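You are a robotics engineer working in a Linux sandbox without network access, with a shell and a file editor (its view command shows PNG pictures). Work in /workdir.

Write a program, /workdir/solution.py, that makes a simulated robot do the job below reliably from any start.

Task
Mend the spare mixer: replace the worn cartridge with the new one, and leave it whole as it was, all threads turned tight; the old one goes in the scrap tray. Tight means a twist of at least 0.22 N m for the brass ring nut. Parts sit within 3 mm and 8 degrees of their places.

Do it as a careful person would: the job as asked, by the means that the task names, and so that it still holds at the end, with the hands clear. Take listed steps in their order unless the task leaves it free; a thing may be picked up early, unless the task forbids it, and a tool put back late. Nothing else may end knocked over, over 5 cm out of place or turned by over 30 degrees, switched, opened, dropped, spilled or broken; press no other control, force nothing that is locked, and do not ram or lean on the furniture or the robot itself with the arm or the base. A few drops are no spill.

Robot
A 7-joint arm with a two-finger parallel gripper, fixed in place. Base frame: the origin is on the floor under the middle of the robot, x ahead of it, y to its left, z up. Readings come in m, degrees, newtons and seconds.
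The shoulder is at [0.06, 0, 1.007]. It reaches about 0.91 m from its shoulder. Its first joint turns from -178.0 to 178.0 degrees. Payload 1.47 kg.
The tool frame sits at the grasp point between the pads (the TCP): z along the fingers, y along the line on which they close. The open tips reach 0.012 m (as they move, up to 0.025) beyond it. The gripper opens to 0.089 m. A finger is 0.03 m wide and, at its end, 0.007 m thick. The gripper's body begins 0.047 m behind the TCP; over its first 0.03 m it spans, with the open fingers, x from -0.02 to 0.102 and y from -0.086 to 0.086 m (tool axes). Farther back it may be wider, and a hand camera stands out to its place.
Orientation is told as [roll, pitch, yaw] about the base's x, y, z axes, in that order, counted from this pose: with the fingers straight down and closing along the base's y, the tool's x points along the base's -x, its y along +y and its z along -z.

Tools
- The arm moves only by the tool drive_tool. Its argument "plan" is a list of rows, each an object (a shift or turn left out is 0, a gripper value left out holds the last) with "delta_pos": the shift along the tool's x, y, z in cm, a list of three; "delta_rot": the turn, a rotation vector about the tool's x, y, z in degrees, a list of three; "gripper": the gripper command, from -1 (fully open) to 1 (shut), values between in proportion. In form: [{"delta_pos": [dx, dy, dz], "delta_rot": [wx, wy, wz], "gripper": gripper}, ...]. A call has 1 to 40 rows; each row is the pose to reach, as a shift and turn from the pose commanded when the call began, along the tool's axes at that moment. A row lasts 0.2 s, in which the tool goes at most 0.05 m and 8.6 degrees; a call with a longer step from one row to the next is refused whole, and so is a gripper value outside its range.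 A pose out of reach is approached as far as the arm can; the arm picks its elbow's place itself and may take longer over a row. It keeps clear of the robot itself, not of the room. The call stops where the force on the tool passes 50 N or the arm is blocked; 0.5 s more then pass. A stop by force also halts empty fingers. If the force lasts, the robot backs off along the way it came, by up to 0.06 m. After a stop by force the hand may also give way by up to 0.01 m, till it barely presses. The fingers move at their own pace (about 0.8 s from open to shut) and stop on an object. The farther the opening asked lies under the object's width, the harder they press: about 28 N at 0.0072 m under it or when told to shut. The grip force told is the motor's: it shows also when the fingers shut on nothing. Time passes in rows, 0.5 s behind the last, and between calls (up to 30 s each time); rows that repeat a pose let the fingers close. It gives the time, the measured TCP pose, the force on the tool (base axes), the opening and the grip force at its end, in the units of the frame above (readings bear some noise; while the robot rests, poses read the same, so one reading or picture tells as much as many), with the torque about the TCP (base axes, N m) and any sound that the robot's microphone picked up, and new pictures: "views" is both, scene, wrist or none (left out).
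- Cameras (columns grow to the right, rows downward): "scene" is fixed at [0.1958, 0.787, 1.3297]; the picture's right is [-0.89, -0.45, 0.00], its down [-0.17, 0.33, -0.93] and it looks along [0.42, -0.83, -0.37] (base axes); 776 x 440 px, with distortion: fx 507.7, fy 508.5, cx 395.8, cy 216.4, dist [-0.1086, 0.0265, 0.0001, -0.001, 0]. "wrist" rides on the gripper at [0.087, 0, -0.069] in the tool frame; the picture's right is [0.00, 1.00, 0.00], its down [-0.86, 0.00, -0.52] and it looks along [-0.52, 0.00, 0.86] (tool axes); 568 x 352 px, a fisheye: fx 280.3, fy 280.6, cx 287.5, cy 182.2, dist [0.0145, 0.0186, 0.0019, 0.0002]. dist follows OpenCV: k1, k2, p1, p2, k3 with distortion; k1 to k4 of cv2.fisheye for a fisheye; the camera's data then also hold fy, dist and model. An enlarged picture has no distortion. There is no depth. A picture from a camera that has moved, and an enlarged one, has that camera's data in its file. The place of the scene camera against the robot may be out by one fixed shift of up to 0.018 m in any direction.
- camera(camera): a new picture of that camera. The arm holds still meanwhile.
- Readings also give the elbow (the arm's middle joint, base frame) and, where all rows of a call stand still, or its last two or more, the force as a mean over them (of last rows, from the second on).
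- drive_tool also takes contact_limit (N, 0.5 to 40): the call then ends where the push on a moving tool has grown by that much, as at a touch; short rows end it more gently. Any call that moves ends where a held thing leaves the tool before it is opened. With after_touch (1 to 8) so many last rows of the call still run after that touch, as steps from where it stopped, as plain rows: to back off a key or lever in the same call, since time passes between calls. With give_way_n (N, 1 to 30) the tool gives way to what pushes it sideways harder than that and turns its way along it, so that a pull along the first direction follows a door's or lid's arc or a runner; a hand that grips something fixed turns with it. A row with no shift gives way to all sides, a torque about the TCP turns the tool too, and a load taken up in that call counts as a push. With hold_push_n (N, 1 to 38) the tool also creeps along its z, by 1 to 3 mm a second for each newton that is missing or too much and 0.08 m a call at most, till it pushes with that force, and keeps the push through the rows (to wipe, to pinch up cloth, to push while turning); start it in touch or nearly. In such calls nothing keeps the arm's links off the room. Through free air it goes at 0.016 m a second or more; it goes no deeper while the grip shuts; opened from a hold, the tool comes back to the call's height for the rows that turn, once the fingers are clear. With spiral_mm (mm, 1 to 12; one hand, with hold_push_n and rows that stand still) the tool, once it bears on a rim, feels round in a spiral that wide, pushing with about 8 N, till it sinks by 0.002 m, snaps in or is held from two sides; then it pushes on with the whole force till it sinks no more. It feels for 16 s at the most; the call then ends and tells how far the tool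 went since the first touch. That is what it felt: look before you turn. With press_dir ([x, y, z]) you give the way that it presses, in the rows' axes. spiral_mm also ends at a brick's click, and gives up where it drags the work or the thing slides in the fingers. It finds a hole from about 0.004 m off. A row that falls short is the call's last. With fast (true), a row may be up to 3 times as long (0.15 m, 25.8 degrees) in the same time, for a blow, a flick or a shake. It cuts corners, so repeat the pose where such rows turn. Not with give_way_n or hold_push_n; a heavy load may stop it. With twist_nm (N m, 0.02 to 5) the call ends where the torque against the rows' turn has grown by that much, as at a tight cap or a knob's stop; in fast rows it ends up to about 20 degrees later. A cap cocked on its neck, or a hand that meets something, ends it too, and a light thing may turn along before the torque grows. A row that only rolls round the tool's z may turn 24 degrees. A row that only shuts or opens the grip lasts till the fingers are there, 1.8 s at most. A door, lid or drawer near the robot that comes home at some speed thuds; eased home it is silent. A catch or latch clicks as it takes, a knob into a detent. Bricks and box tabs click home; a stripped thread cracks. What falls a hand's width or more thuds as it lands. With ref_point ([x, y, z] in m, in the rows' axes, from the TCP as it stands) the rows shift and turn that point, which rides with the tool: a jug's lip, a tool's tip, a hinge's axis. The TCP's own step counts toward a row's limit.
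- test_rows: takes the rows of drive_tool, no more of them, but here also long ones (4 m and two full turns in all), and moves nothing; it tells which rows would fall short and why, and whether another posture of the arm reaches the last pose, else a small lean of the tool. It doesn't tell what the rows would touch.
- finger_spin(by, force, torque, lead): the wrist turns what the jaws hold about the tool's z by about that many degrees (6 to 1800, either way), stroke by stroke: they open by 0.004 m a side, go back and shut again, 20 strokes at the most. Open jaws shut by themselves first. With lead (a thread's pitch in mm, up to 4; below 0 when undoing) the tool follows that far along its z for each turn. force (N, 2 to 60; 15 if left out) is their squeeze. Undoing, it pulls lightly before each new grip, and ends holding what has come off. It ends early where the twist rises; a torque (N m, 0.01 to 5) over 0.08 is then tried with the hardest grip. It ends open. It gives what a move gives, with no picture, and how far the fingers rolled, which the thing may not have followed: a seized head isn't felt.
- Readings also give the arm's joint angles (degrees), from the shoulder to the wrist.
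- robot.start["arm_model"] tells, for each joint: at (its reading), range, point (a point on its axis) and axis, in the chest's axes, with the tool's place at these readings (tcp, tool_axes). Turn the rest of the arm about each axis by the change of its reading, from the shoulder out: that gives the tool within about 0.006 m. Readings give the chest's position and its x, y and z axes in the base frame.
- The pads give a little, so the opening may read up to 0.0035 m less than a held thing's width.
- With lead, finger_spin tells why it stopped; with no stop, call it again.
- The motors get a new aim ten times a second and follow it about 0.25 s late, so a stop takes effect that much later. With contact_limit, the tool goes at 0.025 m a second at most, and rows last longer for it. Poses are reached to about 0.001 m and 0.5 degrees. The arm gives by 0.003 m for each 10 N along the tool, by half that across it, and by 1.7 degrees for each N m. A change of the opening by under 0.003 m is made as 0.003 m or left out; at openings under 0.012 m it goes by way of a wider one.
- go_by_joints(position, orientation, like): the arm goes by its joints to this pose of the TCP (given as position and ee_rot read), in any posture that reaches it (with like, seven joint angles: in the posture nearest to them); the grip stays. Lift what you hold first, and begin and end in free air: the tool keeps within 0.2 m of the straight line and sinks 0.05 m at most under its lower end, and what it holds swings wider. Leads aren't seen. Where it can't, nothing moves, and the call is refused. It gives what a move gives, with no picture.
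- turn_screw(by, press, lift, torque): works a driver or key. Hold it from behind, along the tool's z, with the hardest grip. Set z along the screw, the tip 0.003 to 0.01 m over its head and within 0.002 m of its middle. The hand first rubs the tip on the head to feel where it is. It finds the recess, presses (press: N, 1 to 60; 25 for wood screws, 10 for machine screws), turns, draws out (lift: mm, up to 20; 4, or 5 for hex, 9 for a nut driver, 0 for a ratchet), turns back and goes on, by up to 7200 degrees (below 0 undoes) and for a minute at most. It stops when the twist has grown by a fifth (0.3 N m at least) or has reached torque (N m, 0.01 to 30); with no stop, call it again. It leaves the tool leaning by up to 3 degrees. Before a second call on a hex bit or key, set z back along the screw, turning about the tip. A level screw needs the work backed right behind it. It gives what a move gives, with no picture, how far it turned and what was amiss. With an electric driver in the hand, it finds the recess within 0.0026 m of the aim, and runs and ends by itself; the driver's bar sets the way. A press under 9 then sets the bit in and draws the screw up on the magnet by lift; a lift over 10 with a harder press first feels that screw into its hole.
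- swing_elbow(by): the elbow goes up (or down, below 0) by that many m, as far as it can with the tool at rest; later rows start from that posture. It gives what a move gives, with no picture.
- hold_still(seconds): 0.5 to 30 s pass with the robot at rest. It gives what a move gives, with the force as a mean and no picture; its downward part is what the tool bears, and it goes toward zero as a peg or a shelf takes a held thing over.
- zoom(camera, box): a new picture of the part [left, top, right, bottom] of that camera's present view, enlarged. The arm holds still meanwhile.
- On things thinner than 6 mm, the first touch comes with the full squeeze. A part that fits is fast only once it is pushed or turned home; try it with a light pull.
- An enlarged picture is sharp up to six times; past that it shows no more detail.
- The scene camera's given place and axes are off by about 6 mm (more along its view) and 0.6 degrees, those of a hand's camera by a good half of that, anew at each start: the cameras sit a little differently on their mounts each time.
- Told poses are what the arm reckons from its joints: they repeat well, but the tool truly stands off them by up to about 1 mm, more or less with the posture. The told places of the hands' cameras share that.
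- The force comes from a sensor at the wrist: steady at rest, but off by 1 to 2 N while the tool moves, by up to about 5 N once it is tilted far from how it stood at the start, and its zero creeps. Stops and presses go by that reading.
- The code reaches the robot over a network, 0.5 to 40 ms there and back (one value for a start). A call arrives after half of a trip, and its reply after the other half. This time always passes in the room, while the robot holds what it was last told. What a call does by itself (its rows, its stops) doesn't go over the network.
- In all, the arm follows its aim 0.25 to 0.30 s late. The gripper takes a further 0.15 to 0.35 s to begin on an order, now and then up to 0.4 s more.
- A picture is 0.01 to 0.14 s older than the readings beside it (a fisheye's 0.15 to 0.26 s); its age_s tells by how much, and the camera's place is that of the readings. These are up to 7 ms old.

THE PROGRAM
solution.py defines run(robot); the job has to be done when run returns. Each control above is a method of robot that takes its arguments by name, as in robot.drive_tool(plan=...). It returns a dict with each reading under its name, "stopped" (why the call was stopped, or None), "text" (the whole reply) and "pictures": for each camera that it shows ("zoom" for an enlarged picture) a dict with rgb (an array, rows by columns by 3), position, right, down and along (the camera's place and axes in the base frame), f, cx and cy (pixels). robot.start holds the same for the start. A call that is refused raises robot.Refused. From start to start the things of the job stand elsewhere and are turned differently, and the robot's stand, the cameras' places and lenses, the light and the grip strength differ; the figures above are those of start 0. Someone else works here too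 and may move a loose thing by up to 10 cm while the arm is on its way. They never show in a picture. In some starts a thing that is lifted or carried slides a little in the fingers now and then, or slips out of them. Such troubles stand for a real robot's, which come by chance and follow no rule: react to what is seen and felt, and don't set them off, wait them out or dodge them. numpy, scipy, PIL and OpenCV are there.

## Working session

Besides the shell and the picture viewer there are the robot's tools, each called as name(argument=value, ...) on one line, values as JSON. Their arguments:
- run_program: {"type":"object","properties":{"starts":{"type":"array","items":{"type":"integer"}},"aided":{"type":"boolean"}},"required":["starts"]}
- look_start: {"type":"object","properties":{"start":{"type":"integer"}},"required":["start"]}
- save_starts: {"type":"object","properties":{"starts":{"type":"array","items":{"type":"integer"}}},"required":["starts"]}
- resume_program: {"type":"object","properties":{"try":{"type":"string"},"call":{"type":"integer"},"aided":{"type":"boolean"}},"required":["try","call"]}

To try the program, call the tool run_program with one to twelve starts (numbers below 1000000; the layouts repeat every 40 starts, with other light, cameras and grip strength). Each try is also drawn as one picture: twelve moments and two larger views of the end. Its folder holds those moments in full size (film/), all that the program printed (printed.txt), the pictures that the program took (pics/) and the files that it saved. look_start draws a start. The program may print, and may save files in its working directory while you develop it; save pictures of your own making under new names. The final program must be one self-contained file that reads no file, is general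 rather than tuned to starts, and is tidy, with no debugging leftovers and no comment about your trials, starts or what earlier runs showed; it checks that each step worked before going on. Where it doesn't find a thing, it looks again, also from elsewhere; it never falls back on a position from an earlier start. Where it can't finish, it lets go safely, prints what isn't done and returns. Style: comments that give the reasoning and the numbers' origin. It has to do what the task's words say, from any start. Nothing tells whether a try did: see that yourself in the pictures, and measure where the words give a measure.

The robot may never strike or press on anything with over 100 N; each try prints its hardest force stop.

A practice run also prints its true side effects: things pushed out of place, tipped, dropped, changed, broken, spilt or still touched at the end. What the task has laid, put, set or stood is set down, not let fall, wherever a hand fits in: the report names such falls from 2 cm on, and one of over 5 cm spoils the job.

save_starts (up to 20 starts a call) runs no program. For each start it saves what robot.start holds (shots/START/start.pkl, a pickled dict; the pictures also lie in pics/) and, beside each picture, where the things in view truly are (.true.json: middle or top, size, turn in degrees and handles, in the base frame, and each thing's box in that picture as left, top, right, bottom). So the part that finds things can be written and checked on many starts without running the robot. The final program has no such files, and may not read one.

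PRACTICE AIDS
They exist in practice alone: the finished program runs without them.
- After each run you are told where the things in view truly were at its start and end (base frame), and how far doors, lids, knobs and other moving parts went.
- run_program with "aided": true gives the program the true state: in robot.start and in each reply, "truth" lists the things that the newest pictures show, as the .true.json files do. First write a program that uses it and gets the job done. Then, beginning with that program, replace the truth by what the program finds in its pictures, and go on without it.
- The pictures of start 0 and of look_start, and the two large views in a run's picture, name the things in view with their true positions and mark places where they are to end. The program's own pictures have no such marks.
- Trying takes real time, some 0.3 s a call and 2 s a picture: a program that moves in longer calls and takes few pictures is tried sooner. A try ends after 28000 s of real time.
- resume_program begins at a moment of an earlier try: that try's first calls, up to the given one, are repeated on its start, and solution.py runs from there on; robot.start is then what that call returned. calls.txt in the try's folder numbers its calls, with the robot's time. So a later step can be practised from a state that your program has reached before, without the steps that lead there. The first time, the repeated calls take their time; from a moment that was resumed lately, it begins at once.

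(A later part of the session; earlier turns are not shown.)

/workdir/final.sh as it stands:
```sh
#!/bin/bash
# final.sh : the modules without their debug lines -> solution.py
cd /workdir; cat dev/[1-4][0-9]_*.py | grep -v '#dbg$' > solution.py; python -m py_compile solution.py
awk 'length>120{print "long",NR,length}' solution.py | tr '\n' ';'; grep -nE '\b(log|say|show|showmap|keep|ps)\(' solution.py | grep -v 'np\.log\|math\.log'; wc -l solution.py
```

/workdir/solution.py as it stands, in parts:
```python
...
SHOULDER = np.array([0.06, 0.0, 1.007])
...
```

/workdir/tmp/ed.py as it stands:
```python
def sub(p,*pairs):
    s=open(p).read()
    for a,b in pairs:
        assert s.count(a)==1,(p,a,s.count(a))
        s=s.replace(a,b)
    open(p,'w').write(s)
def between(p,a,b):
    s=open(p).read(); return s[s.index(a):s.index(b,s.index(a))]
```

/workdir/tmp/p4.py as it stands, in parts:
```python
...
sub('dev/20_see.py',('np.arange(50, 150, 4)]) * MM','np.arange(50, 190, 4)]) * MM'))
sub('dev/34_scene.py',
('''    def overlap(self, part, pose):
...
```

```bash
cd /workdir; sed -n "1015,1480p" solution.py | head -c 29900
```

```text
                       + np.maximum(0.1 - clutter.query(points[:, :2])[0], 0))
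            return (1 + 10 * over_spout + 60 * cramped).sum()

        clutter = seen_from_above(self.clutter)
        ways = [[self.mixer.out([x, y, 0]) for x in xs] for y in (-0.085, 0.085)
                for xs in ([], [0.02], [0.22], [0.02, 0.22], [0.22, 0.02])]
        return min((vias for vias in ways if all(np.linalg.norm((via - SHOULDER)[:2]) < 0.72 for via in vias)), key=risk)

    def usual_grip(self, part, pose):
        """The grip from above that suits the part where it stands at `pose`, and on its seat. None if there is none.
        The hand is pitched only as far as its reach asks."""
        boxes, options = hand_boxes(part.width, part.width + GAP), []
        on_mixer = part in self.stack
        known = self.bulk([BODY] + self.stack if on_mixer else [part])
        poses = [pose] if on_mixer or part is self.worn else [pose, self.seat(part)]
        for turn in part.turns:
            for pitch in (0, 8, -8, 16, -16, 24, -24):
                grip = part.grip(turn, pitch)
                hands = [place @ grip for place in poses]
                if all(reaches(hand.shifted(UP * 0.03)) for hand in hands):
                    if on_mixer or (self.room(hands[0], boxes, known) > 0.004 and max(map(wrist_strain, hands)) < 160):
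                        merit = self.merit(hands[0], boxes, known)
                        merit += sum(self.merit(hand, boxes, known[:0]) for hand in hands[1:])
                        askew = turn % 90 > 0 and not part.round
                        options.append((merit - 0.002 * abs(pitch) - 0.03 * askew, grip))
                    break
        return max(options, key=lambda option: option[0], default=(0, None))[1]

    def way_in(self, hand, boxes, known, held=None):
        """How far back along its fingers the hand has to start, so that from there the way up is free: under the
        spout that is far. None if there is no such way. `held`, a part and its pose, has to come out the same way."""
        def free(by):
            return (clearance(hand.shifted(by), boxes, known) > 1.5 * MM
                    and not (held and by[2] > 0.01 and self.overlap(held[0], held[1].shifted(by)) > overlap))

        back, overlap = -hand.R[:, 2], held and self.overlap(*held) + 0.01
        for length in (0, 0.03, 0.06, 0.09, 0.12):
            if not all(free(back * length + UP * up) for up in (0, 0.012)):
                break
            if length and all(free(back * length + UP * up) for up in (0.04, 0.07, 0.1)):
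                return length
        return None

    def way_out(self, part, pose, hand, width):
        """The shortest level way that takes a part just off the counter 10 mm clear of all overhangs, which it would
        hook on its way up. It is nil where there is no need for one, or no room."""
        own, known, boxes = pose.out(part.shape.bulk), self.bulk([part]), hand_boxes(width, width)
        overhead = seen_from_above(self.overhangs[self.overhangs[:, 2] > own[:, 2].min()])
        others = cKDTree(np.r_[known, self.clutter[self.clutter[:, 2] < own[:, 2].max()]])
        for way in [unit(towards) * length for length in np.arange(0, 0.11, 0.02) for towards in range(0, 360, 30)]:
            if overhead.query((own + way)[:, :2])[0].min() > 0.01:
                if not way.any() or all(others.query(own + way * s)[0].min() > 0.008 and reaches(hand.shifted(way * s))
                                        and self.room(hand.shifted(way * s), boxes, known) > 0 for s in (0.5, 1)):
                    return way
        return np.zeros(3)

    def ways_to_shift(self, part, pose):
        """The ways to pick up a part that lies at `pose`, as (worth, grip, width, way in, rest), the best first.
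        Turning it towards upright counts most, as long as the hand has room for that."""
        known, ways = self.bulk([part]), []
        for hand, width in part.holds(pose, max(self.level, pose.out(part.shape.bulk)[:, 2].min())):
            if not (reaches(hand) and reaches(hand.shifted(UP * 0.03)) and wrist_strain(hand) < 150):
                continue
            boxes, grip = hand_boxes(width, width + TIGHT_GAP), pose.inverse() @ hand
            length = self.way_in(hand, boxes, known, (part, pose))
            rest, tilt = part.best_rest(grip, width) if length else (None, 180)
            if rest:
                path = hand, hand.shifted(-hand.R[:, 2] * length)
                worth = min(self.merit(step, boxes, known) for step in path) - 0.0001 * (180 - hand.tilt) - 0.2 * length
                # Gripped far from its centre, a part swings round between the pads.
                worth -= 0.8 * np.linalg.norm(grip.out([0, 0, finger_reach(width) - 0.01]) - UP * part.top / 2)
                if min(self.room(step, boxes, known) for step in path) > 1.5 * MM:
                    worth += 0.002 * (180 - tilt)
                ways.append((worth, grip, width, length, rest))
        return sorted(ways, key=lambda way: -way[0])

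    def pushing_hand(self, part, push):
        """The shut hand that can push the part that way, and its way in; or None. It is put into the part, low down
        or just over the height of the board, and drawn back against the push until it is 3 mm clear."""
        pose, known, boxes, options = part.pose, self.bulk([part]), hand_boxes(0, 0), []
        own, corners = pose.out(part.shape.bulk), corners_of(boxes)
        for point, up, yaw, pitch in itertools.product(pose.out([UP * part.top / 2, part.middle]), (0.004, 0.032),
                                                       range(0, 360, 30), (-30, 0, 30, 55)):
            axes = turned(UP * yaw) @ FINGERS_DOWN @ turned([0, pitch, 0])
            hand = Pose(point - axes[:, 2] * finger_reach(0), axes)
            hand = hand.shifted(UP * (own[:, 2].min() + up - hand.out(corners)[:, 2].min()))
            if clearance(hand, boxes, own) < -3 * MM and wrist_strain(hand) < 150:
                while clearance(hand, boxes, own) < 3 * MM:
                    hand = hand.shifted(-normed(push) * 3 * MM)
                path = hand, hand.shifted(push / 2), hand.shifted(push)
                if all(reaches(step) and self.room(step, boxes, known) > 2 * MM for step in path):
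                    options.append((self.merit(hand, boxes, known) - 0.0001 * abs(pitch) - 0.3 * up, hand))
        for _, hand in sorted(options, key=lambda option: -option[0]):
            length = self.way_in(hand, boxes, np.r_[known, own])
            if length:
                return hand, length
        return None

    def way_to_push(self, part):
        """For a part that no grip gets at: the push that brings it to where one does, or else most into the open,
        and not back to where it lay before. Returns (hand, way in, push), or None."""
        pose, known, ways = part.pose, self.bulk([part]), []
        centre = pose.out(UP * part.top / 2)
        part.corners.append(centre)
        in_the_way = seen_from_above(np.r_[known[known[:, 2] > centre[2] - 0.01], self.clutter])
        for push in [unit(towards) * length for towards in range(0, 360, 20) for length in (0.02, 0.04, 0.06)]:
            place = centre + push
            if max(self.overlap(part, pose.shifted(push * s)) for s in (0.3, 0.6, 1)) < self.overlap(part, pose) + 0.01:
                found = self.pushing_hand(part, push)
                if found:
                    worth = (min(in_the_way.query(place[:2])[0], 0.1) + 2 * min(self.inland[cell_of(place)], 0.08)
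                             + 2 * min(cKDTree(part.corners).query(place)[0], 0.02)
                             + 0.01 * min(len(self.ways_to_shift(part, pose.shifted(push))), 8))
                    ways.append((worth, *found, push))
        return max(ways, key=lambda way: way[0])[1:] if ways else None

    def parking(self, part, grip, width, rest):
        """A pose for the part on bare counter, or None. Best is a place near the mixer and within easy reach, with
        room for the hand now and later, and 0.14 m inside the edge: about as far as a dropped part can bounce."""
        known, boxes = self.bulk([part]), hand_boxes(width, width + GAP)
        places = CELLS[::7, ::7].reshape(-1, 2)
        nearest_known, nearest_clutter = seen_from_above(known), seen_from_above(self.clutter)
        bare_around = cv2.distanceTransform(self.bare.astype(np.uint8), cv2.DIST_L2, 5)[cell_of(places)] * CELL
        space = np.minimum(bare_around, nearest_known.query(places)[0])
        far = np.linalg.norm(places - SHOULDER[:2], axis=-1)
        worth = (4 * np.minimum(self.inland[cell_of(places)], 0.14) + 2 * np.minimum(space, 0.085)
                 + np.minimum(nearest_clutter.query(places)[0], 0.13)
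                 - 0.5 * np.linalg.norm(places - self.mixer.p[:2], axis=-1) - 2 * np.maximum(far - 0.6, 0))
        usable = (space > 0.045) & (far > 0.36) & (far < 0.66)  # where the fingers can point straight down
        options = []
        for index in np.flatnonzero(usable)[np.argsort(-worth[usable])]:
            for yaw in range(0, 360, 30):
                pose = upright(at_height(places[index], self.level), yaw) @ rest
                hand, own = pose @ grip, pose.out(part.shape.bulk)[:, :2]
                if (reaches(hand.shifted(UP * 0.04)) and wrist_strain(hand) < 135
                        and self.bare[cell_of(own)].mean() > 0.9):
                    apart = min(nearest_known.query(own)[0].min(), 0.04)
                    if (apart > 0.015 and self.room(hand, boxes, known) > 0.018
                            and (pose.tilt > 5 or self.usual_grip(part, pose))):
                        options.append((worth[index] + 2 * self.merit(hand, boxes, known) + 2 * apart, pose))
            if len(options) > 40:
                break
        if rest.tilt > 50:  # It is to be taken again, for the next quarter turn.
            options = [(merit + 2 * max([way[0] for way in self.ways_to_shift(part, pose)], default=0), pose)
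                       for merit, pose in sorted(options, key=lambda option: -option[0])[:20]]
        return max(options, key=lambda option: option[0], default=(0, None))[1]


# ---------------------------------------------------------------- Looking


CROSSING = 0.22  # The TCP's least height over the counter on its ways: the tips pass 15 mm over the mixer.
# The share of a thing's edges that must show. Faint creases never do, so it is 0.5 to 0.8 where the thing is;
# by chance other things give up to 0.3.
SEEN = 0.35
OPEN_HAND = hand_boxes(0, FULL_OPEN)


class Looker:
    """Takes the camera round and keeps the scene up to date."""

    def __init__(self, arm, scene):
        self.arm, self.scene, self.eye = arm, scene, Eye(arm)
        self.bearings = []  # of the overviews from which the counter was mapped
        self.load = None  # (part, its pose in the hand)

    def in_hand(self):
        """What the fingers hold, as something that hides other things."""
        return [(self.load[0].shape, self.arm.pose @ self.load[1])] if self.arm.held_width else []

    def travel(self, goal, opening=None, lowest=CROSSING):
        """Up, across and down, unless the goal is right here. It goes as high as it takes to pass the counter by
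        20 mm and all things by 8 mm, with what it holds."""
        arm, scene = self.arm, self.scene
        arm.aim = start = arm.pose
        corners = []
        if np.linalg.norm((goal.p - start.p)[:2]) > 0.02 or np.linalg.norm(turn_of(goal.R @ start.R.T)) > 25:
            known = scene.bulk()
            boxes = hand_boxes(0, max(arm.opening, opening or 0),
                               self.load[1].out(self.load[0].shape.bulk) if arm.held_width else None)
            vias, straight = scene.detour(start.p, goal.p) if arm.held_width else [], arm.line(start, goal, 0.02)
            stops = [start, *(Pose(via, min(straight, key=lambda hand: np.linalg.norm((hand.p - via)[:2])).R)
                              for via in vias), goal]
            for height in scene.level + np.arange(lowest, 0.35, 0.03):
                ends = [within_reach(Pose(at_height(stop.p, max(stop.p[2], height)), stop.R)) for stop in stops]
                way = [hand for leg in zip(ends, ends[1:]) for hand in arm.line(*leg, 0.04)]
                if (min(hand.out(corners_of(boxes))[:, 2].min() for hand in way) > scene.level + 0.02
                        and all(scene.room(hand, boxes, known) > 0.008 for hand in way)):
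                    break
            corners = [end for end, stop in zip(ends, stops) if end.p[2] > stop.p[2] + 0.003]
        arm.move(*corners, goal, opening=opening)

    def hover(self, point, wrist):
        """The open hand with its tips 28 mm over a point, or as much higher as it takes to be clear."""
        known = self.scene.bulk()
        for up in np.arange(0.04, 0.28, 0.03):
            hand = within_reach(hand_pose(point + UP * up, bearing(point) + 180 + wrist))
            if self.scene.room(hand, OPEN_HAND, known) > 0.012:
                break
        return hand

    def lookouts(self, point, up=0.0):
        """Hand poses, `up` over a point or higher: first the nearest and roomiest that has a clear sight of what is
        round the point, then in turn those that show it most differently."""
        known, solids = self.scene.bulk(), self.scene.solids()
        around = point + np.array([unit(towards) * 0.02 for towards in range(0, 360, 45)])
        hands = {wrist: self.hover(point + UP * up, wrist) for wrist in range(-120, 121, 30)}
        merits = {wrist: self.scene.merit(hand, OPEN_HAND, known) - 0.3 * hand.p[2]
                  - 0.1 * hidden(around, (hand @ self.eye.mount).p, solids).mean() for wrist, hand in hands.items()}
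        chosen = []
        for _ in range(4):
            chosen.append(max(merits, key=lambda w: merits[w] + 0.0003 * min([abs(w - c) for c in chosen], default=0)))
            del merits[chosen[-1]]
        return [hands[wrist] for wrist in chosen]

    def stand_back(self, towards):
        """Takes the hand high over the counter's front, over anything that stands there. Leaning out by
        30 degrees, its camera looks straight down."""
        if self.scene.level and self.arm.pose.p[2] < self.scene.level + 0.29:
            self.arm.rise(self.scene.level + 0.3 - self.arm.pose.p[2])
        place = at_height(SHOULDER + unit(towards) * 0.44, 1.2)
        self.arm.swing(hand_pose(place, towards + 180, leaned_out(place, 30)))

    def overview(self, bearings):
        views = []
        for towards in bearings:
            self.stand_back(towards)
            views.append(self.eye.wide())
        return views

    def spot_mixer(self, views):
        """The board is a yellow-brown patch; the mixer stands 25 mm off its middle, towards either end.
        Any place gives a share of about 0.1 by chance, and a few edges at a picture's rim can give much more, so
        each view adds what it has over 0.1, as far as it shows the place. The mixer adds 0.2 to 0.3 in each view."""
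        scene, options = self.scene, []
        for board in patches(views, scene.level + 0.028, (0, 3, -3), (0.168, 0.119)):
            for yaw in (board.yaw, board.yaw + 180):
                poses = [upright(at_height(board.p, scene.level) - 0.025 * unit(yaw), yaw + by) for by in (-5, 0, 5)]
                options.append((sum((score - 0.1) * view.shows(poses[1].out(BODY.bulk)).mean() for view in views
                                    for score, _ in search([view], scene.whole, poses, (18, 18, 0))[:1]), poses[1]))
        score, pose = max(options, key=lambda option: option[0], default=(0, None))
        return pose if score > 0.28 else None

    def spot_cartridges(self, views):
        """The new cartridge is blue."""
        return [at_height(blue.p, self.scene.level)
                for blue in patches(views, self.scene.level + 0.025, (-0.7, 0, 0.7), (0.035, 0.035))]

    def spot_trays(self, views):
        """The tray is a red square."""
        return [red.shifted(-UP * 0.02)
                for red in patches(views, self.scene.level + 0.02, (0.9, -0.9, 0), (0.08, 0.08))]

    def survey(self):
        """Finds the counter, the mixer, the new cartridge and the tray, and maps the free room. Three overviews
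        span the counter ahead, each overlapping the next by half; four more go farther round if need be."""
        scene, views, self.bearings = self.scene, [], []
        for bearings in ([32, 8, -18], [-42, -5, 20, 55]):
            bearings = [towards + (0, -12, 12)[scene.retries % 3] for towards in bearings]  # a new try, new views
            views += self.overview(bearings)
            self.bearings += bearings
            scene.level = counter_height(views)
            scene.mixer = self.spot_mixer(views)
            if scene.mixer:
                break
        else:
            raise Trouble("the mixer is not to be seen")
        views += self.calibrate()
        scene.new.pose, scene.tray = Pose(self.spot_cartridges(views)[0]), self.spot_trays(views)[0]
        scene.chart(views)

    def round_mixer(self, height):
        """Takes the hand to four sides of the mixer's top in turn."""
        for wrist in (-120, -40, 40, 120):
            self.travel(self.hover(self.scene.mixer.out(UP * height), wrist), FULL_OPEN)
            yield self.eye.wide()

    def calibrate(self):
        """The camera sits some millimetres off its told place, which the cartridge's seat does not allow for.
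        Seen from four sides, the mixer seems to go round with the hand by just that error. Only the error along
        the fingers does not show so: a touch on the lever gives it."""
        scene, eye = self.scene, self.eye
        wide, close, seeming = [], [], []
        for view in self.round_mixer(scene.mixer_top):
            poses = [scene.mixer @ upright(np.zeros(3), by) for by in (-8, -4, 0, 4, 8)]
            pose, score = match([view], scene.whole, poses, (30, 30, 0), (5, 5, 8, 0, 0, 4))
            if score < SEEN / 2:  # before calibration, fewer edges fit at once
                raise Trouble("the mixer is not where it was seen")
            wide.append(view)
            seeming.append(pose)
            close.append(eye.close(pose.out(UP * 0.16), 0.05))
        terms = np.concatenate([np.hstack([np.eye(3), -view.hand.R[:, :2]]) for view in wide])
        solved = np.linalg.lstsq(terms, np.concatenate([pose.p for pose in seeming]), rcond=None)[0]
        eye.mount = eye.mount.shifted([*solved[3:], 0])
        pose = upright(solved[:3], heading(sum(pose.R[:, 0] for pose in seeming)))
        pose, score = fit(wide + close, scene.whole, pose, (3, 3, 5, 0, 0, 2), 2 * MM,
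                          mount_slack=(3, 3, 0, 0.5, 0.5, 0.5))
        if score < SEEN:
            eye.mount = eye.told_mount
            raise Trouble("the views of the mixer do not agree")
        scene.mixer = pose
        error = self.touch(scene.lever, 12 * MM)
        eye.mount = eye.mount.shifted([0, 0, -error])
        scene.mixer, score = fit(wide + close, scene.whole, pose.shifted(UP * error), (1, 1, 0, 0, 0, 1), 0.5 * MM,
                                 mount_slack=(1, 1, 1, 0.3, 0.3, 0.3))
        scene.level, eye.doubt = scene.mixer.p[2], MM
        return wide

    def touching(self, part, opening):
        """The hand whose finger tips just touch the top of a part that sits on the mixer."""
        mixer = self.scene.mixer
        point = mixer.out(UP * (part.seat + part.top + finger_reach(opening)))
        return min((hand_pose(point, mixer.yaw + by) for by in (0, 180)), key=wrist_strain)

    def touch(self, part, opening, start=0.012):
        """Feels down onto a part on the mixer, and tells how far it stands over its seat."""
        arm, hand = self.arm, self.touching(part, opening)
        self.travel(within_reach(hand.shifted(UP * (start + 0.004))), opening)
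        arm.settle(within_reach(hand.shifted(UP * start)))
        if not arm.feel(-UP * (start + 0.012), step=0.002):
            raise Trouble("the fingers did not find the %s on the mixer" % part.name)
        return arm.pose.p[2] - hand.p[2]

    def see_mixer(self):
        """Fits the mixer anew from where the hand is, for it stands loose. Tells whether it is still there."""
        scene, eye = self.scene, self.eye
        views = [eye.close(scene.mixer.out(UP * (scene.mixer_top - 0.025)), 0.05), eye.wide(rested=True)]
        pose, score = fit(views, scene.whole, scene.mixer, (2, 2, 0, 0, 0, 2), others=self.in_hand())
        if score < 0.56:  # The round parts fit at any turn, and give up to 0.5 without the board.
            poses = [pose @ upright(np.zeros(3), by) for by in range(-88, 89, 4)]
            pose, score = max((pose, score), match(views, scene.whole, poses, (8, 8, 0), (2, 2, 0, 0, 0, 2),
                                                   others=self.in_hand(), tries=2), key=lambda found: found[1])
        if score > SEEN:
            scene.mixer = pose
        return score > SEEN

    def find_mixer(self):
        """For a mixer that has been moved: looks from higher up, then from two sides."""
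        scene = self.scene
        pose = self.spot_mixer(self.overview([bearing(scene.mixer.p) + by for by in (-18, 0, 18)]))
        if pose:
            scene.mixer, views = pose, []
            for wrist in (-60, 60):
                self.travel(self.hover(pose.out(UP * 0.21), wrist))
                views.append(self.eye.wide())
            poses = [pose @ upright(np.zeros(3), by) for by in range(-9, 10, 3)]
            pose, score = match(views, scene.whole, poses, (25, 25, 0), (4, 4, 0, 0, 0, 3), others=self.in_hand())
            if score > SEEN:
                scene.mixer = pose
                return
        raise Trouble("the mixer is not to be seen")

    def go_over_mixer(self, hand_at, opening=None):
        """Brings the hand to `hand_at()`, a pose over the mixer as it then stands."""
        self.travel(within_reach(hand_at()), opening)
        if not self.see_mixer():
            self.find_mixer()
            self.travel(within_reach(hand_at()), opening)
            if not self.see_mixer():
                raise Trouble("the mixer does not look as it should")

    def rib_side(self, views, pose):
        """The stem is square; only the rib tells which way a cartridge faces. Returns its pose, if that is clear.
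        Edges of the rib that fall together with those of the plain body prove nothing."""
        options = []
        for by in (0, 90, 180, 270):
            option = fit(views, [(CARTRIDGE, 0)], pose @ upright(np.zeros(3), by), (0, 0, 0, 0, 0, 4))[0]
            support = []
            for view in views:
                points, tangents = visible_edges(view, [(CARTRIDGE, 0)], option)
                pixels, normals = image_edges(view, option.out(points), tangents @ option.R.T)
                rib, pixel = points[:, 1] < -15.5 * MM, view.pixel_size(pose.p)  # the body's radius is 15 mm
                rib &= cKDTree(pixels[points[:, 1] > -14.5 * MM]).query(pixels)[0] * pixel > 1.2 * MM
                if rib.any():
                    support += list(np.clip(view.support(pixels[rib], normals[rib], 0.3 * MM / pixel), -1, 1))
            options.append((sum(support) / (len(support) + 20), option))
        options.sort(key=lambda option: -option[0])
        return options[0][1] if options[0][0] > max(SEEN, options[1][0] + 0.2) else None

    def see_standing(self, part):
        """Looks whether the part still stands within 20 mm of its pose, from as many sides as it takes."""
        near = upright(at_height(part.pose.p, self.scene.level), part.pose.yaw)
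        views, others = [], self.scene.solids([part])
        turns = (0,) if part.round else range(0, 360, 5) if part.shape is LEVER else range(0, 90, 10)
        poses = [near @ upright(np.zeros(3), by) for by in turns]
        for hand in self.lookouts(near.out(UP * part.top)):
            self.travel(hand, FULL_OPEN)
            views.append(self.eye.close(near.out(UP * part.top / 2), 0.05))
            pose, score = match(views, part.thing, poses, (20, 20, 0), (3, 3, 0, 0, 0, 0 if part.round else 5),
                                others=others, tries=4)
            if score > SEEN:
                part.pose = self.rib_side(views, pose) if part is self.scene.new else pose
                if part.pose:
                    return
            elif len(views) > 1:
                break
        part.pose, part.last_place = None, near.p
        raise Trouble("the %s does not stand where it did" % part.name)

    def look_at(self, point):
        """Two enlarged pictures of what is round a point, taken from well over it."""
        views = []
        for hand in self.lookouts(point + UP * 0.02, 0.05)[:2]:
            self.travel(hand, FULL_OPEN)
            views.append(self.eye.close(point + UP * 0.02, 0.075))
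        return views

    def recognise(self, part, views, point, askew):
        """Tries the part in the ways it can lie flat at that point, or else askew on something there.
        Returns the best pose that does not run through other things, and its share of edges."""
        if part.shape is LEVER:  # A lie is (tilt, towards), as for up_in_part.
            lies = [(0, 0), (180, 0), (90, 0)] + [(90, towards) for towards in ON_ITS_SIDE[:2]]
            if askew:
                lies += [(tilt, towards) for tilt in (20, 40, 60, 140, 160) for towards in (0, 180)]
                lies += [(tilt, towards) for tilt in (25, 90, 155) for towards in (-70, 70)] + [(90, -130), (90, 130)]
        else:
            lies = [(tilt, 0) for tilt in ((0, 20, 40, 65, 90, 115, 140, 160, 180) if askew else (0, 90, 180))]
        best, others = (None, 0.0), self.scene.solids([part])
        for tilt, towards in lies:
            rest = part.resting(up_in_part(tilt, towards))
            if askew:
                rest = rest.shifted(UP * 0.015 - rest.out(UP * part.top / 2))
            yaws = (0,) if part.round and tilt % 180 == 0 else range(0, 360, 9 if part.shape is LEVER else 15)
            pose, score = match(views, part.thing, [upright(point, yaw) @ rest for yaw in yaws],
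                                (20, 20, 20) if askew else (30, 30, 0), (4, 4, 4 if askew else 2, 8, 8, 8), tries=8)
            if score > best[1]:
                # The other cartridge has the same edges.
                twin = any(shape is part.shape and np.linalg.norm(place.p - pose.p) < 0.015 for shape, place in others)
                if not twin and self.scene.overlap(part, pose) < 0.25:
                    best = pose, score
        return best

    def on_its_seat(self, part):
        """Whether a part that was lost over the mixer has fallen straight onto it. The mixer's own rings lend it
        edges there, so more are asked for."""
        scene = self.scene
        views = self.look_at(scene.seat(part).out(UP * part.top))
        _, score = match(views, part.thing, [scene.seat(part).shifted(UP * part.play / 2)],
                         (3, 3, part.play / 2 / MM), (1, 1, 2, 0, 0, 0), others=scene.solids([part]))
        return score > SEEN + 0.2

    def hiding_places(self, part):
        """Where a missing part may be, as (point, whether it would lie askew): where it was last, where the
        counter is no longer bare, on the mixer's board and in the tray."""
        scene = self.scene
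        if scene.off_axis(part.last_place) < 0.06:
            yield scene.mixer.out(UP * ((part.seat + scene.mixer_top + part.top) / 2 - 0.01)), True
        yield scene.floor_under(part.last_place), False
        views = self.overview(self.bearings)
        views += self.round_mixer(scene.mixer_top + 0.04)
        now = bare_counter(views, scene.level, scene.mixer.out([0.025, 0, 0])).any(0)
        changed = scene.bare & ~now & (scene.inland > 0.005)
        changed[changed] = seen_from_above(scene.bulk()).query(CELLS[changed])[0] > 0.012
        far = np.linalg.norm(CELLS - part.last_place[:2], axis=-1)
        weight = blur(cv2.morphologyEx(changed.astype(np.uint8), cv2.MORPH_OPEN, disc(6 * MM)), 15 * MM)
        likely = (weight > 0.15) * weight / (far + 0.3)  # the larger and the nearer, the likelier
        places = [at_height(CELLS[cell], scene.level) for cell in peaks(likely, 0.06, 5)]
        if part is scene.new:
            places += self.spot_cartridges(views)
        # `recognise` reaches 30 mm each way, so six places cover the board.
        places += [scene.mixer.out([x, y, 0.028]) for x in (-0.035, 0.025, 0.085) for y in (-0.035, 0.035)]
        for place in places + [scene.tray.out(UP * 0.004)]:
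            if np.linalg.norm(place - SHOULDER) < 0.87:  # the arm reaches 0.91 m
                yield place, False

    def second_look(self, part, pose):
```

```bash
cd /workdir; sed -n "1480,1950p" solution.py | head -c 29900
```

```text
    def second_look(self, part, pose):
        """Fits a find to new pictures that are aimed right at it. Returns its pose and its share of edges."""
        views, others = self.look_at(pose.out(part.middle) - UP * 0.02), self.scene.solids([part])
        tilts = [pose.swung(pose.out(UP * part.top / 2), 8 * axis) for axis in (np.zeros(3), *np.eye(3), *-np.eye(3))]
        pose, score = max((fit(views, part.thing, near, (3, 3, 3, 5, 5, 5), others=others) for near in tilts),
                          key=lambda found: found[1])
        if not part.round:  # Its round body fits at any turn, and best at one that would hide the rest.
            spins = [pose @ upright(np.zeros(3), by) for by in range(0, 360, 4)]
            pose = match(views, part.thing, spins, (3, 3, 3), (3, 3, 3, 5, 5, 5), tries=6)[0] or pose
            pose, score = fit(views, part.thing, pose, (3, 3, 3, 5, 5, 5), others=others)
        return pose, score

    def find_missing(self, part):
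        """Goes through the hiding places; what lies flat nowhere may lie askew. A find must stand a second look.
        The board's label and the streaks on the spout can pass for a part, so a weak find there counts only if
        no better one turns up."""
        def finds():
            looked = []
            for point, askew in self.hiding_places(part):
                views = self.look_at(point)
                yield self.recognise(part, views, point, askew)
                looked += [] if askew else [(views, point)]
            for views, point in looked:
                yield self.recognise(part, views, point, True)

        if self.scene.off_axis(part.last_place) < 0.025 and self.on_its_seat(part):
            self.scene.stack.append(part)
            return
        best, to_beat = None, SEEN + 0.05
        for pose, score in (self.second_look(part, pose) for pose, score in finds() if score > SEEN):
            if score > to_beat:
                best, to_beat = pose, score
                if score > SEEN + 0.2 or not self.scene.by_mixer(pose.p):
                    break
        if not best:
            raise Trouble("the %s is not to be seen" % part.name)
        part.pose = best

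    def see_tray(self, near):
        """Looks for the tray near a pose. Returns its pose, or None."""
        self.travel(self.lookouts(near.out(UP * 0.025), 0.065)[0])
        views, thing = [self.eye.close(near.p, 0.08)], [(TRAY, 0.0)]
        poses = [near @ upright(np.zeros(3), by) for by in range(0, 90, 6)]
        for score, pose in search(views, thing, poses, (25, 25, 0), others=self.in_hand())[:1]:
            if score > SEEN + 0.1:  # the coarse search is more easily pleased than a fit
                return fit(views, thing, pose, (5, 5, 0, 0, 0, 5), others=self.in_hand())[0]
        return None

    def find_tray(self):
        """Looks where the tray was, and else at the red patches of new overviews."""
        scene = self.scene
        pose = self.see_tray(scene.tray)
        if not pose:
            for near in self.spot_trays(self.overview([bearing(scene.tray.p) + by for by in (-15, 15)])):
                pose = pose or self.see_tray(near)
        if not pose:
            raise Trouble("the scrap tray is not to be seen")
        scene.tray = pose

    def see_held(self):
        """Finds the part's pose in the hand anew. It may have slid and turned between the pads, but hardly across
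        them. Every turn is fitted finely, since the mixer's rings behind it mislead the coarse search."""
        part, held = self.load
        view = self.eye.close((self.arm.pose @ held).out(UP * part.top / 2), 0.045)
        hand, pose = view.hand, view.hand @ held
        poses = [pose.swung(hand.out([0, 0, 0.01]), hand.R[:, 1] * by) for by in range(-20, 21, 4)]
        pose, score = match([view], part.thing, poses, (14, 0, 14), (4, 0.7, 4, 0.7, 5, 0), hand.R, tries=len(poses))
        if score < SEEN:
            raise Trouble("the %s does not show in the fingers" % part.name)
        self.load = part, hand.inverse() @ pose


# ---------------------------------------------------------------- The job


PITCH = 1.5 * MM  # of the ring nut's thread
STROKE = 250  # degrees; the last joint stays 50 degrees off both its ends
THREAD = 1200  # degrees; the nut's thread is three turns long, and a third of a turn more makes sure
STANDING = Pose(np.zeros(3))


class Job:
    """Does one step at a time, always that which the state of the scene calls for."""

    def __init__(self, robot):
        self.arm, self.scene = Arm(robot), Scene()
        self.look = Looker(self.arm, self.scene)
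        self.rest = STANDING  # how the held part is to be set down
        self.scrapped = self.checked = False
        self.unscrewed = 0  # degrees

    @property
    def part(self):
        """The part that the fingers hold, or held last."""
        return self.look.load[0]

    @property
    def grip(self):
        """The hand in that part's frame."""
        return self.look.load[1].inverse()

    def close_on(self, part, pose, grip, width, exact=False, gap=GAP, way_in=0.0):
        """Brings the fingers round the part, along their length and feeling their way, and shuts them.
        On the mixer it has to be `exact`, or the fingers would drag the mixer aside as they shut."""
        arm, hand = self.arm, pose @ grip
        back = -hand.R[:, 2]
        way = max(finger_reach(width) - grip.into(part.shape.bulk)[:, 2].min(), way_in)
        self.look.travel(within_reach(hand.shifted(back * (way + 0.01))), width + gap)
        arm.move(hand.shifted(back * (way + 0.002)))
        if arm.feel(-back * (way - 0.002), limit=5, step=0.005):
            raise Trouble("the fingers met something on their way round the " + part.name)
        if exact:
            arm.settle(hand)
        else:
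            arm.move(hand, step=0.002)
        arm.shut_on(width)
        held = arm.pose.inverse() @ pose
        held.p[1] = grip.inverse().p[1]  # the fingers centre it
        self.look.load, self.rest = (part, held), STANDING

    def lift(self, onward=UP * 0.018):
        """Draws the gripped part straight up, and then onward. A push fit lets go within 6 mm, and the arm gives
        by as much under its 20 N. No part weighs 2 N, so a pull of 10 N after that means that it is stuck."""
        arm, scene, part = self.arm, self.scene, self.part
        loose = part not in scene.stack
        part.pose, part.home = None, False
        scene.stack = [other for other in scene.stack if other is not part]
        for _ in range(2):
            arm.rise(0.006, step=0.002)
        if arm.reading["force"][2] < -10:
            arm.rise(-0.012)
            self.let_go()
            raise Trouble("the %s does not come away" % part.name)
        aside = scene.way_out(part, arm.aim @ self.look.load[1], arm.aim, arm.held_width) * loose
        if aside.any():
            arm.feel(aside)
        arm.move(within_reach(arm.aim.shifted(onward)), step=0.01)

    def let_go(self):
        """Opens the fingers and draws them back along their length, until they are clear of the part."""
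        arm, part = self.arm, self.part
        part.last_place = (arm.pose @ self.look.load[1]).out(part.middle)
        way = finger_reach(arm.held_width) - self.look.load[1].out(part.shape.bulk)[:, 2].min() + 0.015
        arm.open(arm.held_width + GAP)
        arm.move(within_reach(arm.aim.shifted(-arm.aim.R[:, 2] * way)), step=0.015)

    def set_down(self, pose, lowest=CROSSING):
        """Lowers the held part until it bears, at about `pose`, and lets go. It feels its way from 35 mm up,
        as the part may have slid down in the fingers."""
        arm, part, hand = self.arm, self.part, pose @ self.grip
        self.look.travel(within_reach(hand.shifted(UP * 0.04)), lowest=lowest)
        arm.move(hand.shifted(UP * 0.035))
        if not arm.feel(-UP * 0.045):
            raise Trouble("nothing bears the " + part.name)
        self.let_go()
        part.pose = pose if pose.tilt < 5 else None

    def park(self):
        pose = self.scene.parking(self.part, self.grip, self.arm.held_width, self.rest)
        if not pose:
            raise Trouble("there is no free place for the " + self.part.name)
        self.set_down(pose)

    def shift(self, part):
        """Takes a part to a free place, low over the counter, and turns it as far towards upright as the hand can:
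        a quarter turn at most, so that one on its head needs two goes. Tells whether there was a way."""
        scene, pose = self.scene, part.pose
        for _, grip, width, way_in, rest in scene.ways_to_shift(part, pose)[:12]:
            place = scene.parking(part, grip, width, rest)
            if place:
                try:
                    self.close_on(part, pose, grip, width, gap=TIGHT_GAP, way_in=way_in)
                finally:  # Gripped or only bumped, it is no longer where it was seen.
                    part.pose, part.last_place = None, pose.out(part.middle)
                self.rest = rest
                self.lift(-(pose @ grip).R[:, 2] * way_in)
                self.set_down(place, lowest=0.07)
                return True
        return False

    def nudge(self, part):
        """Pushes a part out of a corner, slowly, so that a round one does not roll off, and with less than the
        10 N at which the mixer would slide. Tells whether there was a way."""
        arm, way = self.arm, self.scene.way_to_push(part)
        if way:
            hand, length, push = way
            outside = hand.shifted(-hand.R[:, 2] * length)
            self.look.travel(outside, 0.0)
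            if not arm.feel(hand.p - outside.p, limit=4):
                arm.feel(push, limit=5, step=0.002)
                arm.move(hand, step=0.01)
            arm.move(outside, step=0.015)
        return bool(way)

    def set_free(self, part):
        """Shifts a part that lies, leans or stands badly. If it cannot be got at, the parts next to it make room,
        or else it is pushed."""
        scene, middle = self.scene, part.pose.out(part.middle)
        if self.shift(part):
            return
        if part is scene.worn and scene.in_tray(middle):
            self.scrapped = True
            return
        own = cKDTree(part.pose.out(part.shape.bulk))
        gaps = {other: own.query(other.pose.out(other.shape.bulk))[0].min() for other in scene.parts
                if other.pose and other is not part and not (other is scene.worn and self.scrapped)}
        neighbours = [other for other in sorted(gaps, key=gaps.get) if gaps[other] < 0.04]  # a finger's room
        try:
            if not (any(self.shift(other) for other in neighbours) or self.nudge(part)):
                raise Trouble("the fingers cannot get at the " + part.name)
        finally:
            part.pose, part.last_place = None, middle

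    def fetch(self, part):
        """Picks up a part that stands on the counter. Tells whether it did; else it has made room for that."""
        self.look.see_standing(part)
        grip = self.scene.usual_grip(part, part.pose)
        if grip:
            self.close_on(part, part.pose, grip, part.width)
            self.lift()
        else:
            self.set_free(part)
        return bool(grip)

    def take_off(self, part):
        """Takes the top part off the mixer; the worn cartridge goes into the tray, any other onto the counter."""
        scene = self.scene
        if part is scene.nut:
            self.unscrew()
        else:
            grip = scene.usual_grip(part, scene.seat(part))
            if not grip:
                raise Trouble("the mixer is out of reach")
            up = UP * (scene.mixer_top + 0.04 - part.seat - grip.p[2])
            self.look.go_over_mixer(lambda: (scene.seat(part) @ grip).shifted(up), FULL_OPEN)
            self.close_on(part, scene.seat(part), grip, part.width, exact=True)
        self.lift()
        if part is scene.worn:
            self.into_tray()
        else:
            self.park()

    def into_tray(self):
        """Stands the held cartridge in the middle of the tray, turned as suits the hand best."""
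        scene = self.scene
        self.look.find_tray()
        known, boxes = scene.bulk([TRAY]), hand_boxes(scene.worn.width, scene.worn.width + GAP)
        poses = [upright(scene.tray.out(UP * 0.004), turn) for turn in ANY_TURN]
        hands = {pose: pose @ self.grip for pose in poses}
        self.set_down(max(poses, key=lambda pose: reaches(hands[pose]) + scene.merit(hands[pose], boxes, known)))
        self.scrapped = True

    def scrap(self):
        if self.fetch(self.scene.worn):
            self.into_tray()

    def hand_for_seat(self, height):
        """The hand that holds its part upright, `height` over the counter on the mixer's axis."""
        return self.scene.mixer @ Pose(UP * height) @ self.grip

    def over_seat(self):
        """How far the held part is over its seat."""
        return (self.arm.pose @ self.look.load[1]).p[2] - self.scene.level - self.part.seat

    def put_on(self, part):
        """Lowers the part onto the mixer. One that lands on a rim is lifted, measured and aimed anew; only
        after that does the hand feel round for the way in, since this can drag the loose mixer along."""
        arm, scene, look = self.arm, self.scene, self.look
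        if not self.fetch(part):
            return
        entry, clearly_in = scene.mixer_top, part.proud + 3 * MM
        # A part that slides down in the fingers after the look seems to stay high; the later tries allow for that.
        for limit, feeling in ((clearly_in, {}), (part.play, {}),
                               (part.play, {"spiral_mm": 2}), (part.play, {"spiral_mm": 3})):
            look.go_over_mixer(lambda: self.hand_for_seat(entry + 0.022))  # clear of the mixer even if it has slid
            look.see_held()
            arm.settle(self.hand_for_seat(entry + 0.004))
            arm.feel(-UP * (entry + 0.008 - part.seat), step=0.003)
            if self.over_seat() > clearly_in:
                arm.push(6, rows=10, **feeling)  # enough to slip off a chamfer, too little to move the mixer
            if self.over_seat() < limit:
                self.let_go()
                scene.stack.append(part)
                return
            arm.rise(entry + 0.022 - part.seat - self.over_seat(), step=0.01)
        raise Trouble("the %s does not go into its place" % part.name)

    def nut_grip(self, wrist):
        """The grip on the nut with the last joint at that angle."""
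        seat = self.scene.seat(self.scene.nut)
        point = seat.out(self.scene.nut.grip(0).p)
        return seat.inverse() @ hand_pose(point, bearing(point) + 180 + wrist)

    def grip_nut(self, wrist):
        scene, nut = self.scene, self.scene.nut
        up = UP * (scene.mixer_top + 0.01 - nut.seat)
        self.look.go_over_mixer(lambda: (scene.seat(nut) @ self.nut_grip(wrist)).shifted(up), nut.width + GAP)
        self.close_on(nut, scene.mixer @ Pose(UP * nut.foot), self.nut_grip(wrist), nut.width, exact=True)

    def regrip_nut(self, by):
        """Lets go of the nut, turns the hand and takes it again."""
        self.arm.open(self.scene.nut.width + GAP)
        self.arm.roll(by)
        self.arm.shut_on(self.scene.nut.width)

    def unscrew(self):
        """Turns the nut out by the length of its thread; from then on a light pull tells whether it is free. One
        that has fallen back is caught by the thread's start and would turn the mixer along, so it is eased off."""
        arm = self.arm
        self.grip_nut(-STROKE / 2)
        for _ in range(10):
            if self.unscrewed < THREAD:
                done, _ = arm.roll(STROKE, PITCH)
            else:
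                done, _ = arm.roll(90, PITCH, step=3, twist_nm=0.12)
            self.unscrewed += done
            if self.unscrewed >= THREAD:
                start = arm.aim
                if not arm.feel(UP * 0.008, limit=8, step=0.002):
                    return
                arm.move(start)
            self.regrip_nut(-done)
        raise Trouble("the ring nut does not come free")

    def tighten(self):
        """Runs the nut down until the twist rises, then turns on by 3 degrees at a time, each worth 0.15 N m at most.
        A single reading is off by up to 0.15 N m, so means count: it turns on to 0.39 N m, and takes 0.3 as proof of
        the 0.22 asked. Much more, and the fingers would slip or the mixer turn on the counter."""
        arm, rises = self.arm, 0
        self.grip_nut(STROKE / 2)
        self.unscrewed = 0
        for _ in range(10):
            done, stopped = arm.roll(-STROKE, PITCH, step=12, twist_nm=0.15)
            self.regrip_nut(-done)
            if stopped:
                twists = []
                while len(twists) < 3 or (len(twists) < 14 and np.mean(twists[-3:]) < 0.39):
                    arm.roll(-3, step=1)
                    twists.append(arm.reading["torque"][2])
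                if np.mean(twists[-4:]) > 0.3:
                    self.let_go()
                    return
                rises += 1
                if rises == 3:
                    break
                self.regrip_nut(3 * len(twists))
        raise Trouble("the ring nut does not get tight")

    def drive_home(self, part):
        """Tightens the nut, or presses any other part down, and measures how it sits then. Dome and lever snap on at
        15 to 22 N, more than a grip on their smooth sides passes on, so the finger tips press on their tops.
        A part that ends over 2 mm off its seat (3 mm are allowed) is taken off for a new try."""
        arm, scene = self.arm, self.scene
        # With these openings the tips meet the flat of each part's top.
        opening = {scene.new: 0.0, scene.nut: 0.03, scene.dome: 0.026, scene.lever: 0.012}[part]
        forces = {scene.new: (8, 15), scene.nut: (), scene.dome: (26, 36), scene.lever: (26, 36)}[part]
        if part is scene.nut:
            self.tighten()
        else:
            self.look.go_over_mixer(lambda: self.look.touching(part, opening).shifted(UP * 0.025), FULL_OPEN)
        high = self.look.touch(part, opening)
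        to_snap = part in (scene.dome, scene.lever)  # Unsnapped, they stand only 1 mm high: too little to go by.
        for force in forces:
            if to_snap or high > 0.6 * MM:
                arm.push(force)
                high, to_snap = self.look.touch(part, opening, start=0.004), False
        arm.rise(0.02)
        part.home = abs(high) < 2 * MM
        if not part.home:
            self.take_off(part)
            raise Trouble("the %s does not sit right" % part.name)

    def check(self):
        """A last look: the mixer is whole, and the worn cartridge is in the tray."""
        scene, look = self.scene, self.look
        look.go_over_mixer(lambda: look.hover(scene.mixer.out(UP * scene.mixer_top), 0), FULL_OPEN)
        look.find_tray()
        scene.worn.pose, scene.worn.last_place = None, scene.tray.p
        self.scrapped = False
        look.find_missing(scene.worn)
        self.scrapped = self.checked = scene.in_tray(scene.worn.pose.out(scene.worn.middle))

    def next_step(self):
        """What is to be done next, in words, and the call that does it; None when all is done."""
        scene = self.scene
        if scene.bare is None:
            return "finding the things", self.look.survey
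        if self.arm.held_width:
            return "setting down the " + self.part.name, self.park
        for part in scene.parts:  # All loose parts have to be at known places, and stand on the counter.
            if part not in scene.stack and not (part is scene.worn and self.scrapped):
                if not part.pose:
                    return "finding the " + part.name, lambda: self.look.find_missing(part)
                if part.pose.tilt > 4 or part.pose.p[2] > scene.level + 0.006 or scene.in_tray(part.pose.p):
                    return "standing up the " + part.name, lambda: self.set_free(part)
        top = scene.stack[-1] if scene.stack else None
        if scene.worn in scene.stack:
            return "taking off the " + top.name, lambda: self.take_off(top)
        if not self.scrapped:
            return "scrapping the worn cartridge", self.scrap
        if top and not top.home:
            return "fastening the " + top.name, lambda: self.drive_home(top)
        for part in (scene.new, scene.nut, scene.dome, scene.lever):
            if part not in scene.stack:
                return "putting on the " + part.name, lambda: self.put_on(part)
        return None if self.checked else ("checking the work", self.check)

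    def get_clear(self, trouble):
        """After a failed step: lets go of what still sits on the mixer, and backs out with empty fingers."""
        arm, stack = self.arm, self.scene.stack
        arm.aim = arm.pose
        if isinstance(trouble, Dropped):
            self.part.last_place = arm.pose.p
        if arm.held_width and self.part in stack:
            self.let_go()
        elif not arm.held_width:
            arm.open(min(FULL_OPEN, max(arm.opening, self.part.width if self.look.load else 0) + GAP))
            arm.move(within_reach(arm.aim.shifted(-arm.aim.R[:, 2] * 0.04)), step=0.015)
        if self.scene.retries == 2 and self.scrapped and stack and not stack[-1].home:
            stack[-1].last_place = self.scene.mixer.p  # It may not be there at all: it is to be looked for.
            stack.pop()

    def work(self):
        """Returns None when the job is done, else the step that it got stuck at. With nothing amiss it takes
        14 steps; the limits leave room for several drops, each of which may take a part up a few times."""
        tried = []
        for _ in range(100):
            step = self.next_step()
            self.scene.retries = tried.count(step and step[0])
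            if not step or self.scene.retries > 11:
                break
            tried.append(step[0])
            try:
                if self.arm.wound_up and not self.arm.held_width:
                    self.look.stand_back(bearing(self.arm.pose.p))
                step[1]()
            except (Trouble, self.arm.robot.Refused) as trouble:
                print("%s: %s" % (step[0], trouble))
                try:
                    self.get_clear(trouble)
                except Trouble:
                    self.arm.aim = self.arm.pose
        return step and step[0]

    def undone(self):
        """What is missing from the job, in words."""
        scene = self.scene
        missing = [] if self.scrapped else ["the worn cartridge is not in the scrap tray"]
        missing += ["the %s is not fast on the mixer" % part.name
                    for part in (scene.new, scene.nut, scene.dome, scene.lever)
                    if not (part in scene.stack and part.home)]
        return "; ".join(missing) or "the work is not checked"

    def withdraw(self):
        """Lowers what the fingers may still hold until it bears, lets go, and takes the hand clear."""
        try:
            if self.arm.held_width:
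                self.arm.feel(-UP * 0.35, step=0.01)
                self.let_go()
            self.look.stand_back(bearing(self.arm.pose.p))
        except (Trouble, self.arm.robot.Refused) as trouble:
            print("taking the hand clear: %s" % trouble)


def run(robot):
    job = Job(robot)
    try:
        stuck = job.work()
    finally:
        job.withdraw()
    print("Not done, stuck at %s: %s." % (stuck, job.undone()) if stuck else "Done.")
```

```bash
cd /workdir; cat > tmp/p70.py <<'EOF'
from ed import *
sub('dev/34_scene.py',("""        return min((vias for vias in ways if all(np.linalg.norm((via - SHOULDER)[:2]) < 0.72 for via in vias)), key=risk)
""","""        in_reach = [vias for vias in ways if all(np.linalg.norm((via - SHOULDER)[:2]) < 0.72 for via in vias)]
        return min(in_reach, key=risk)
"""))
EOF
python tmp/p70.py; ./final.sh; cp solution.py old/final_a.py; python -m pyflakes solution.py; grep -n "def log\|dbg" solution.py | head
```

```text
1951 solution.py
python3.13: No module named pyflakes
```

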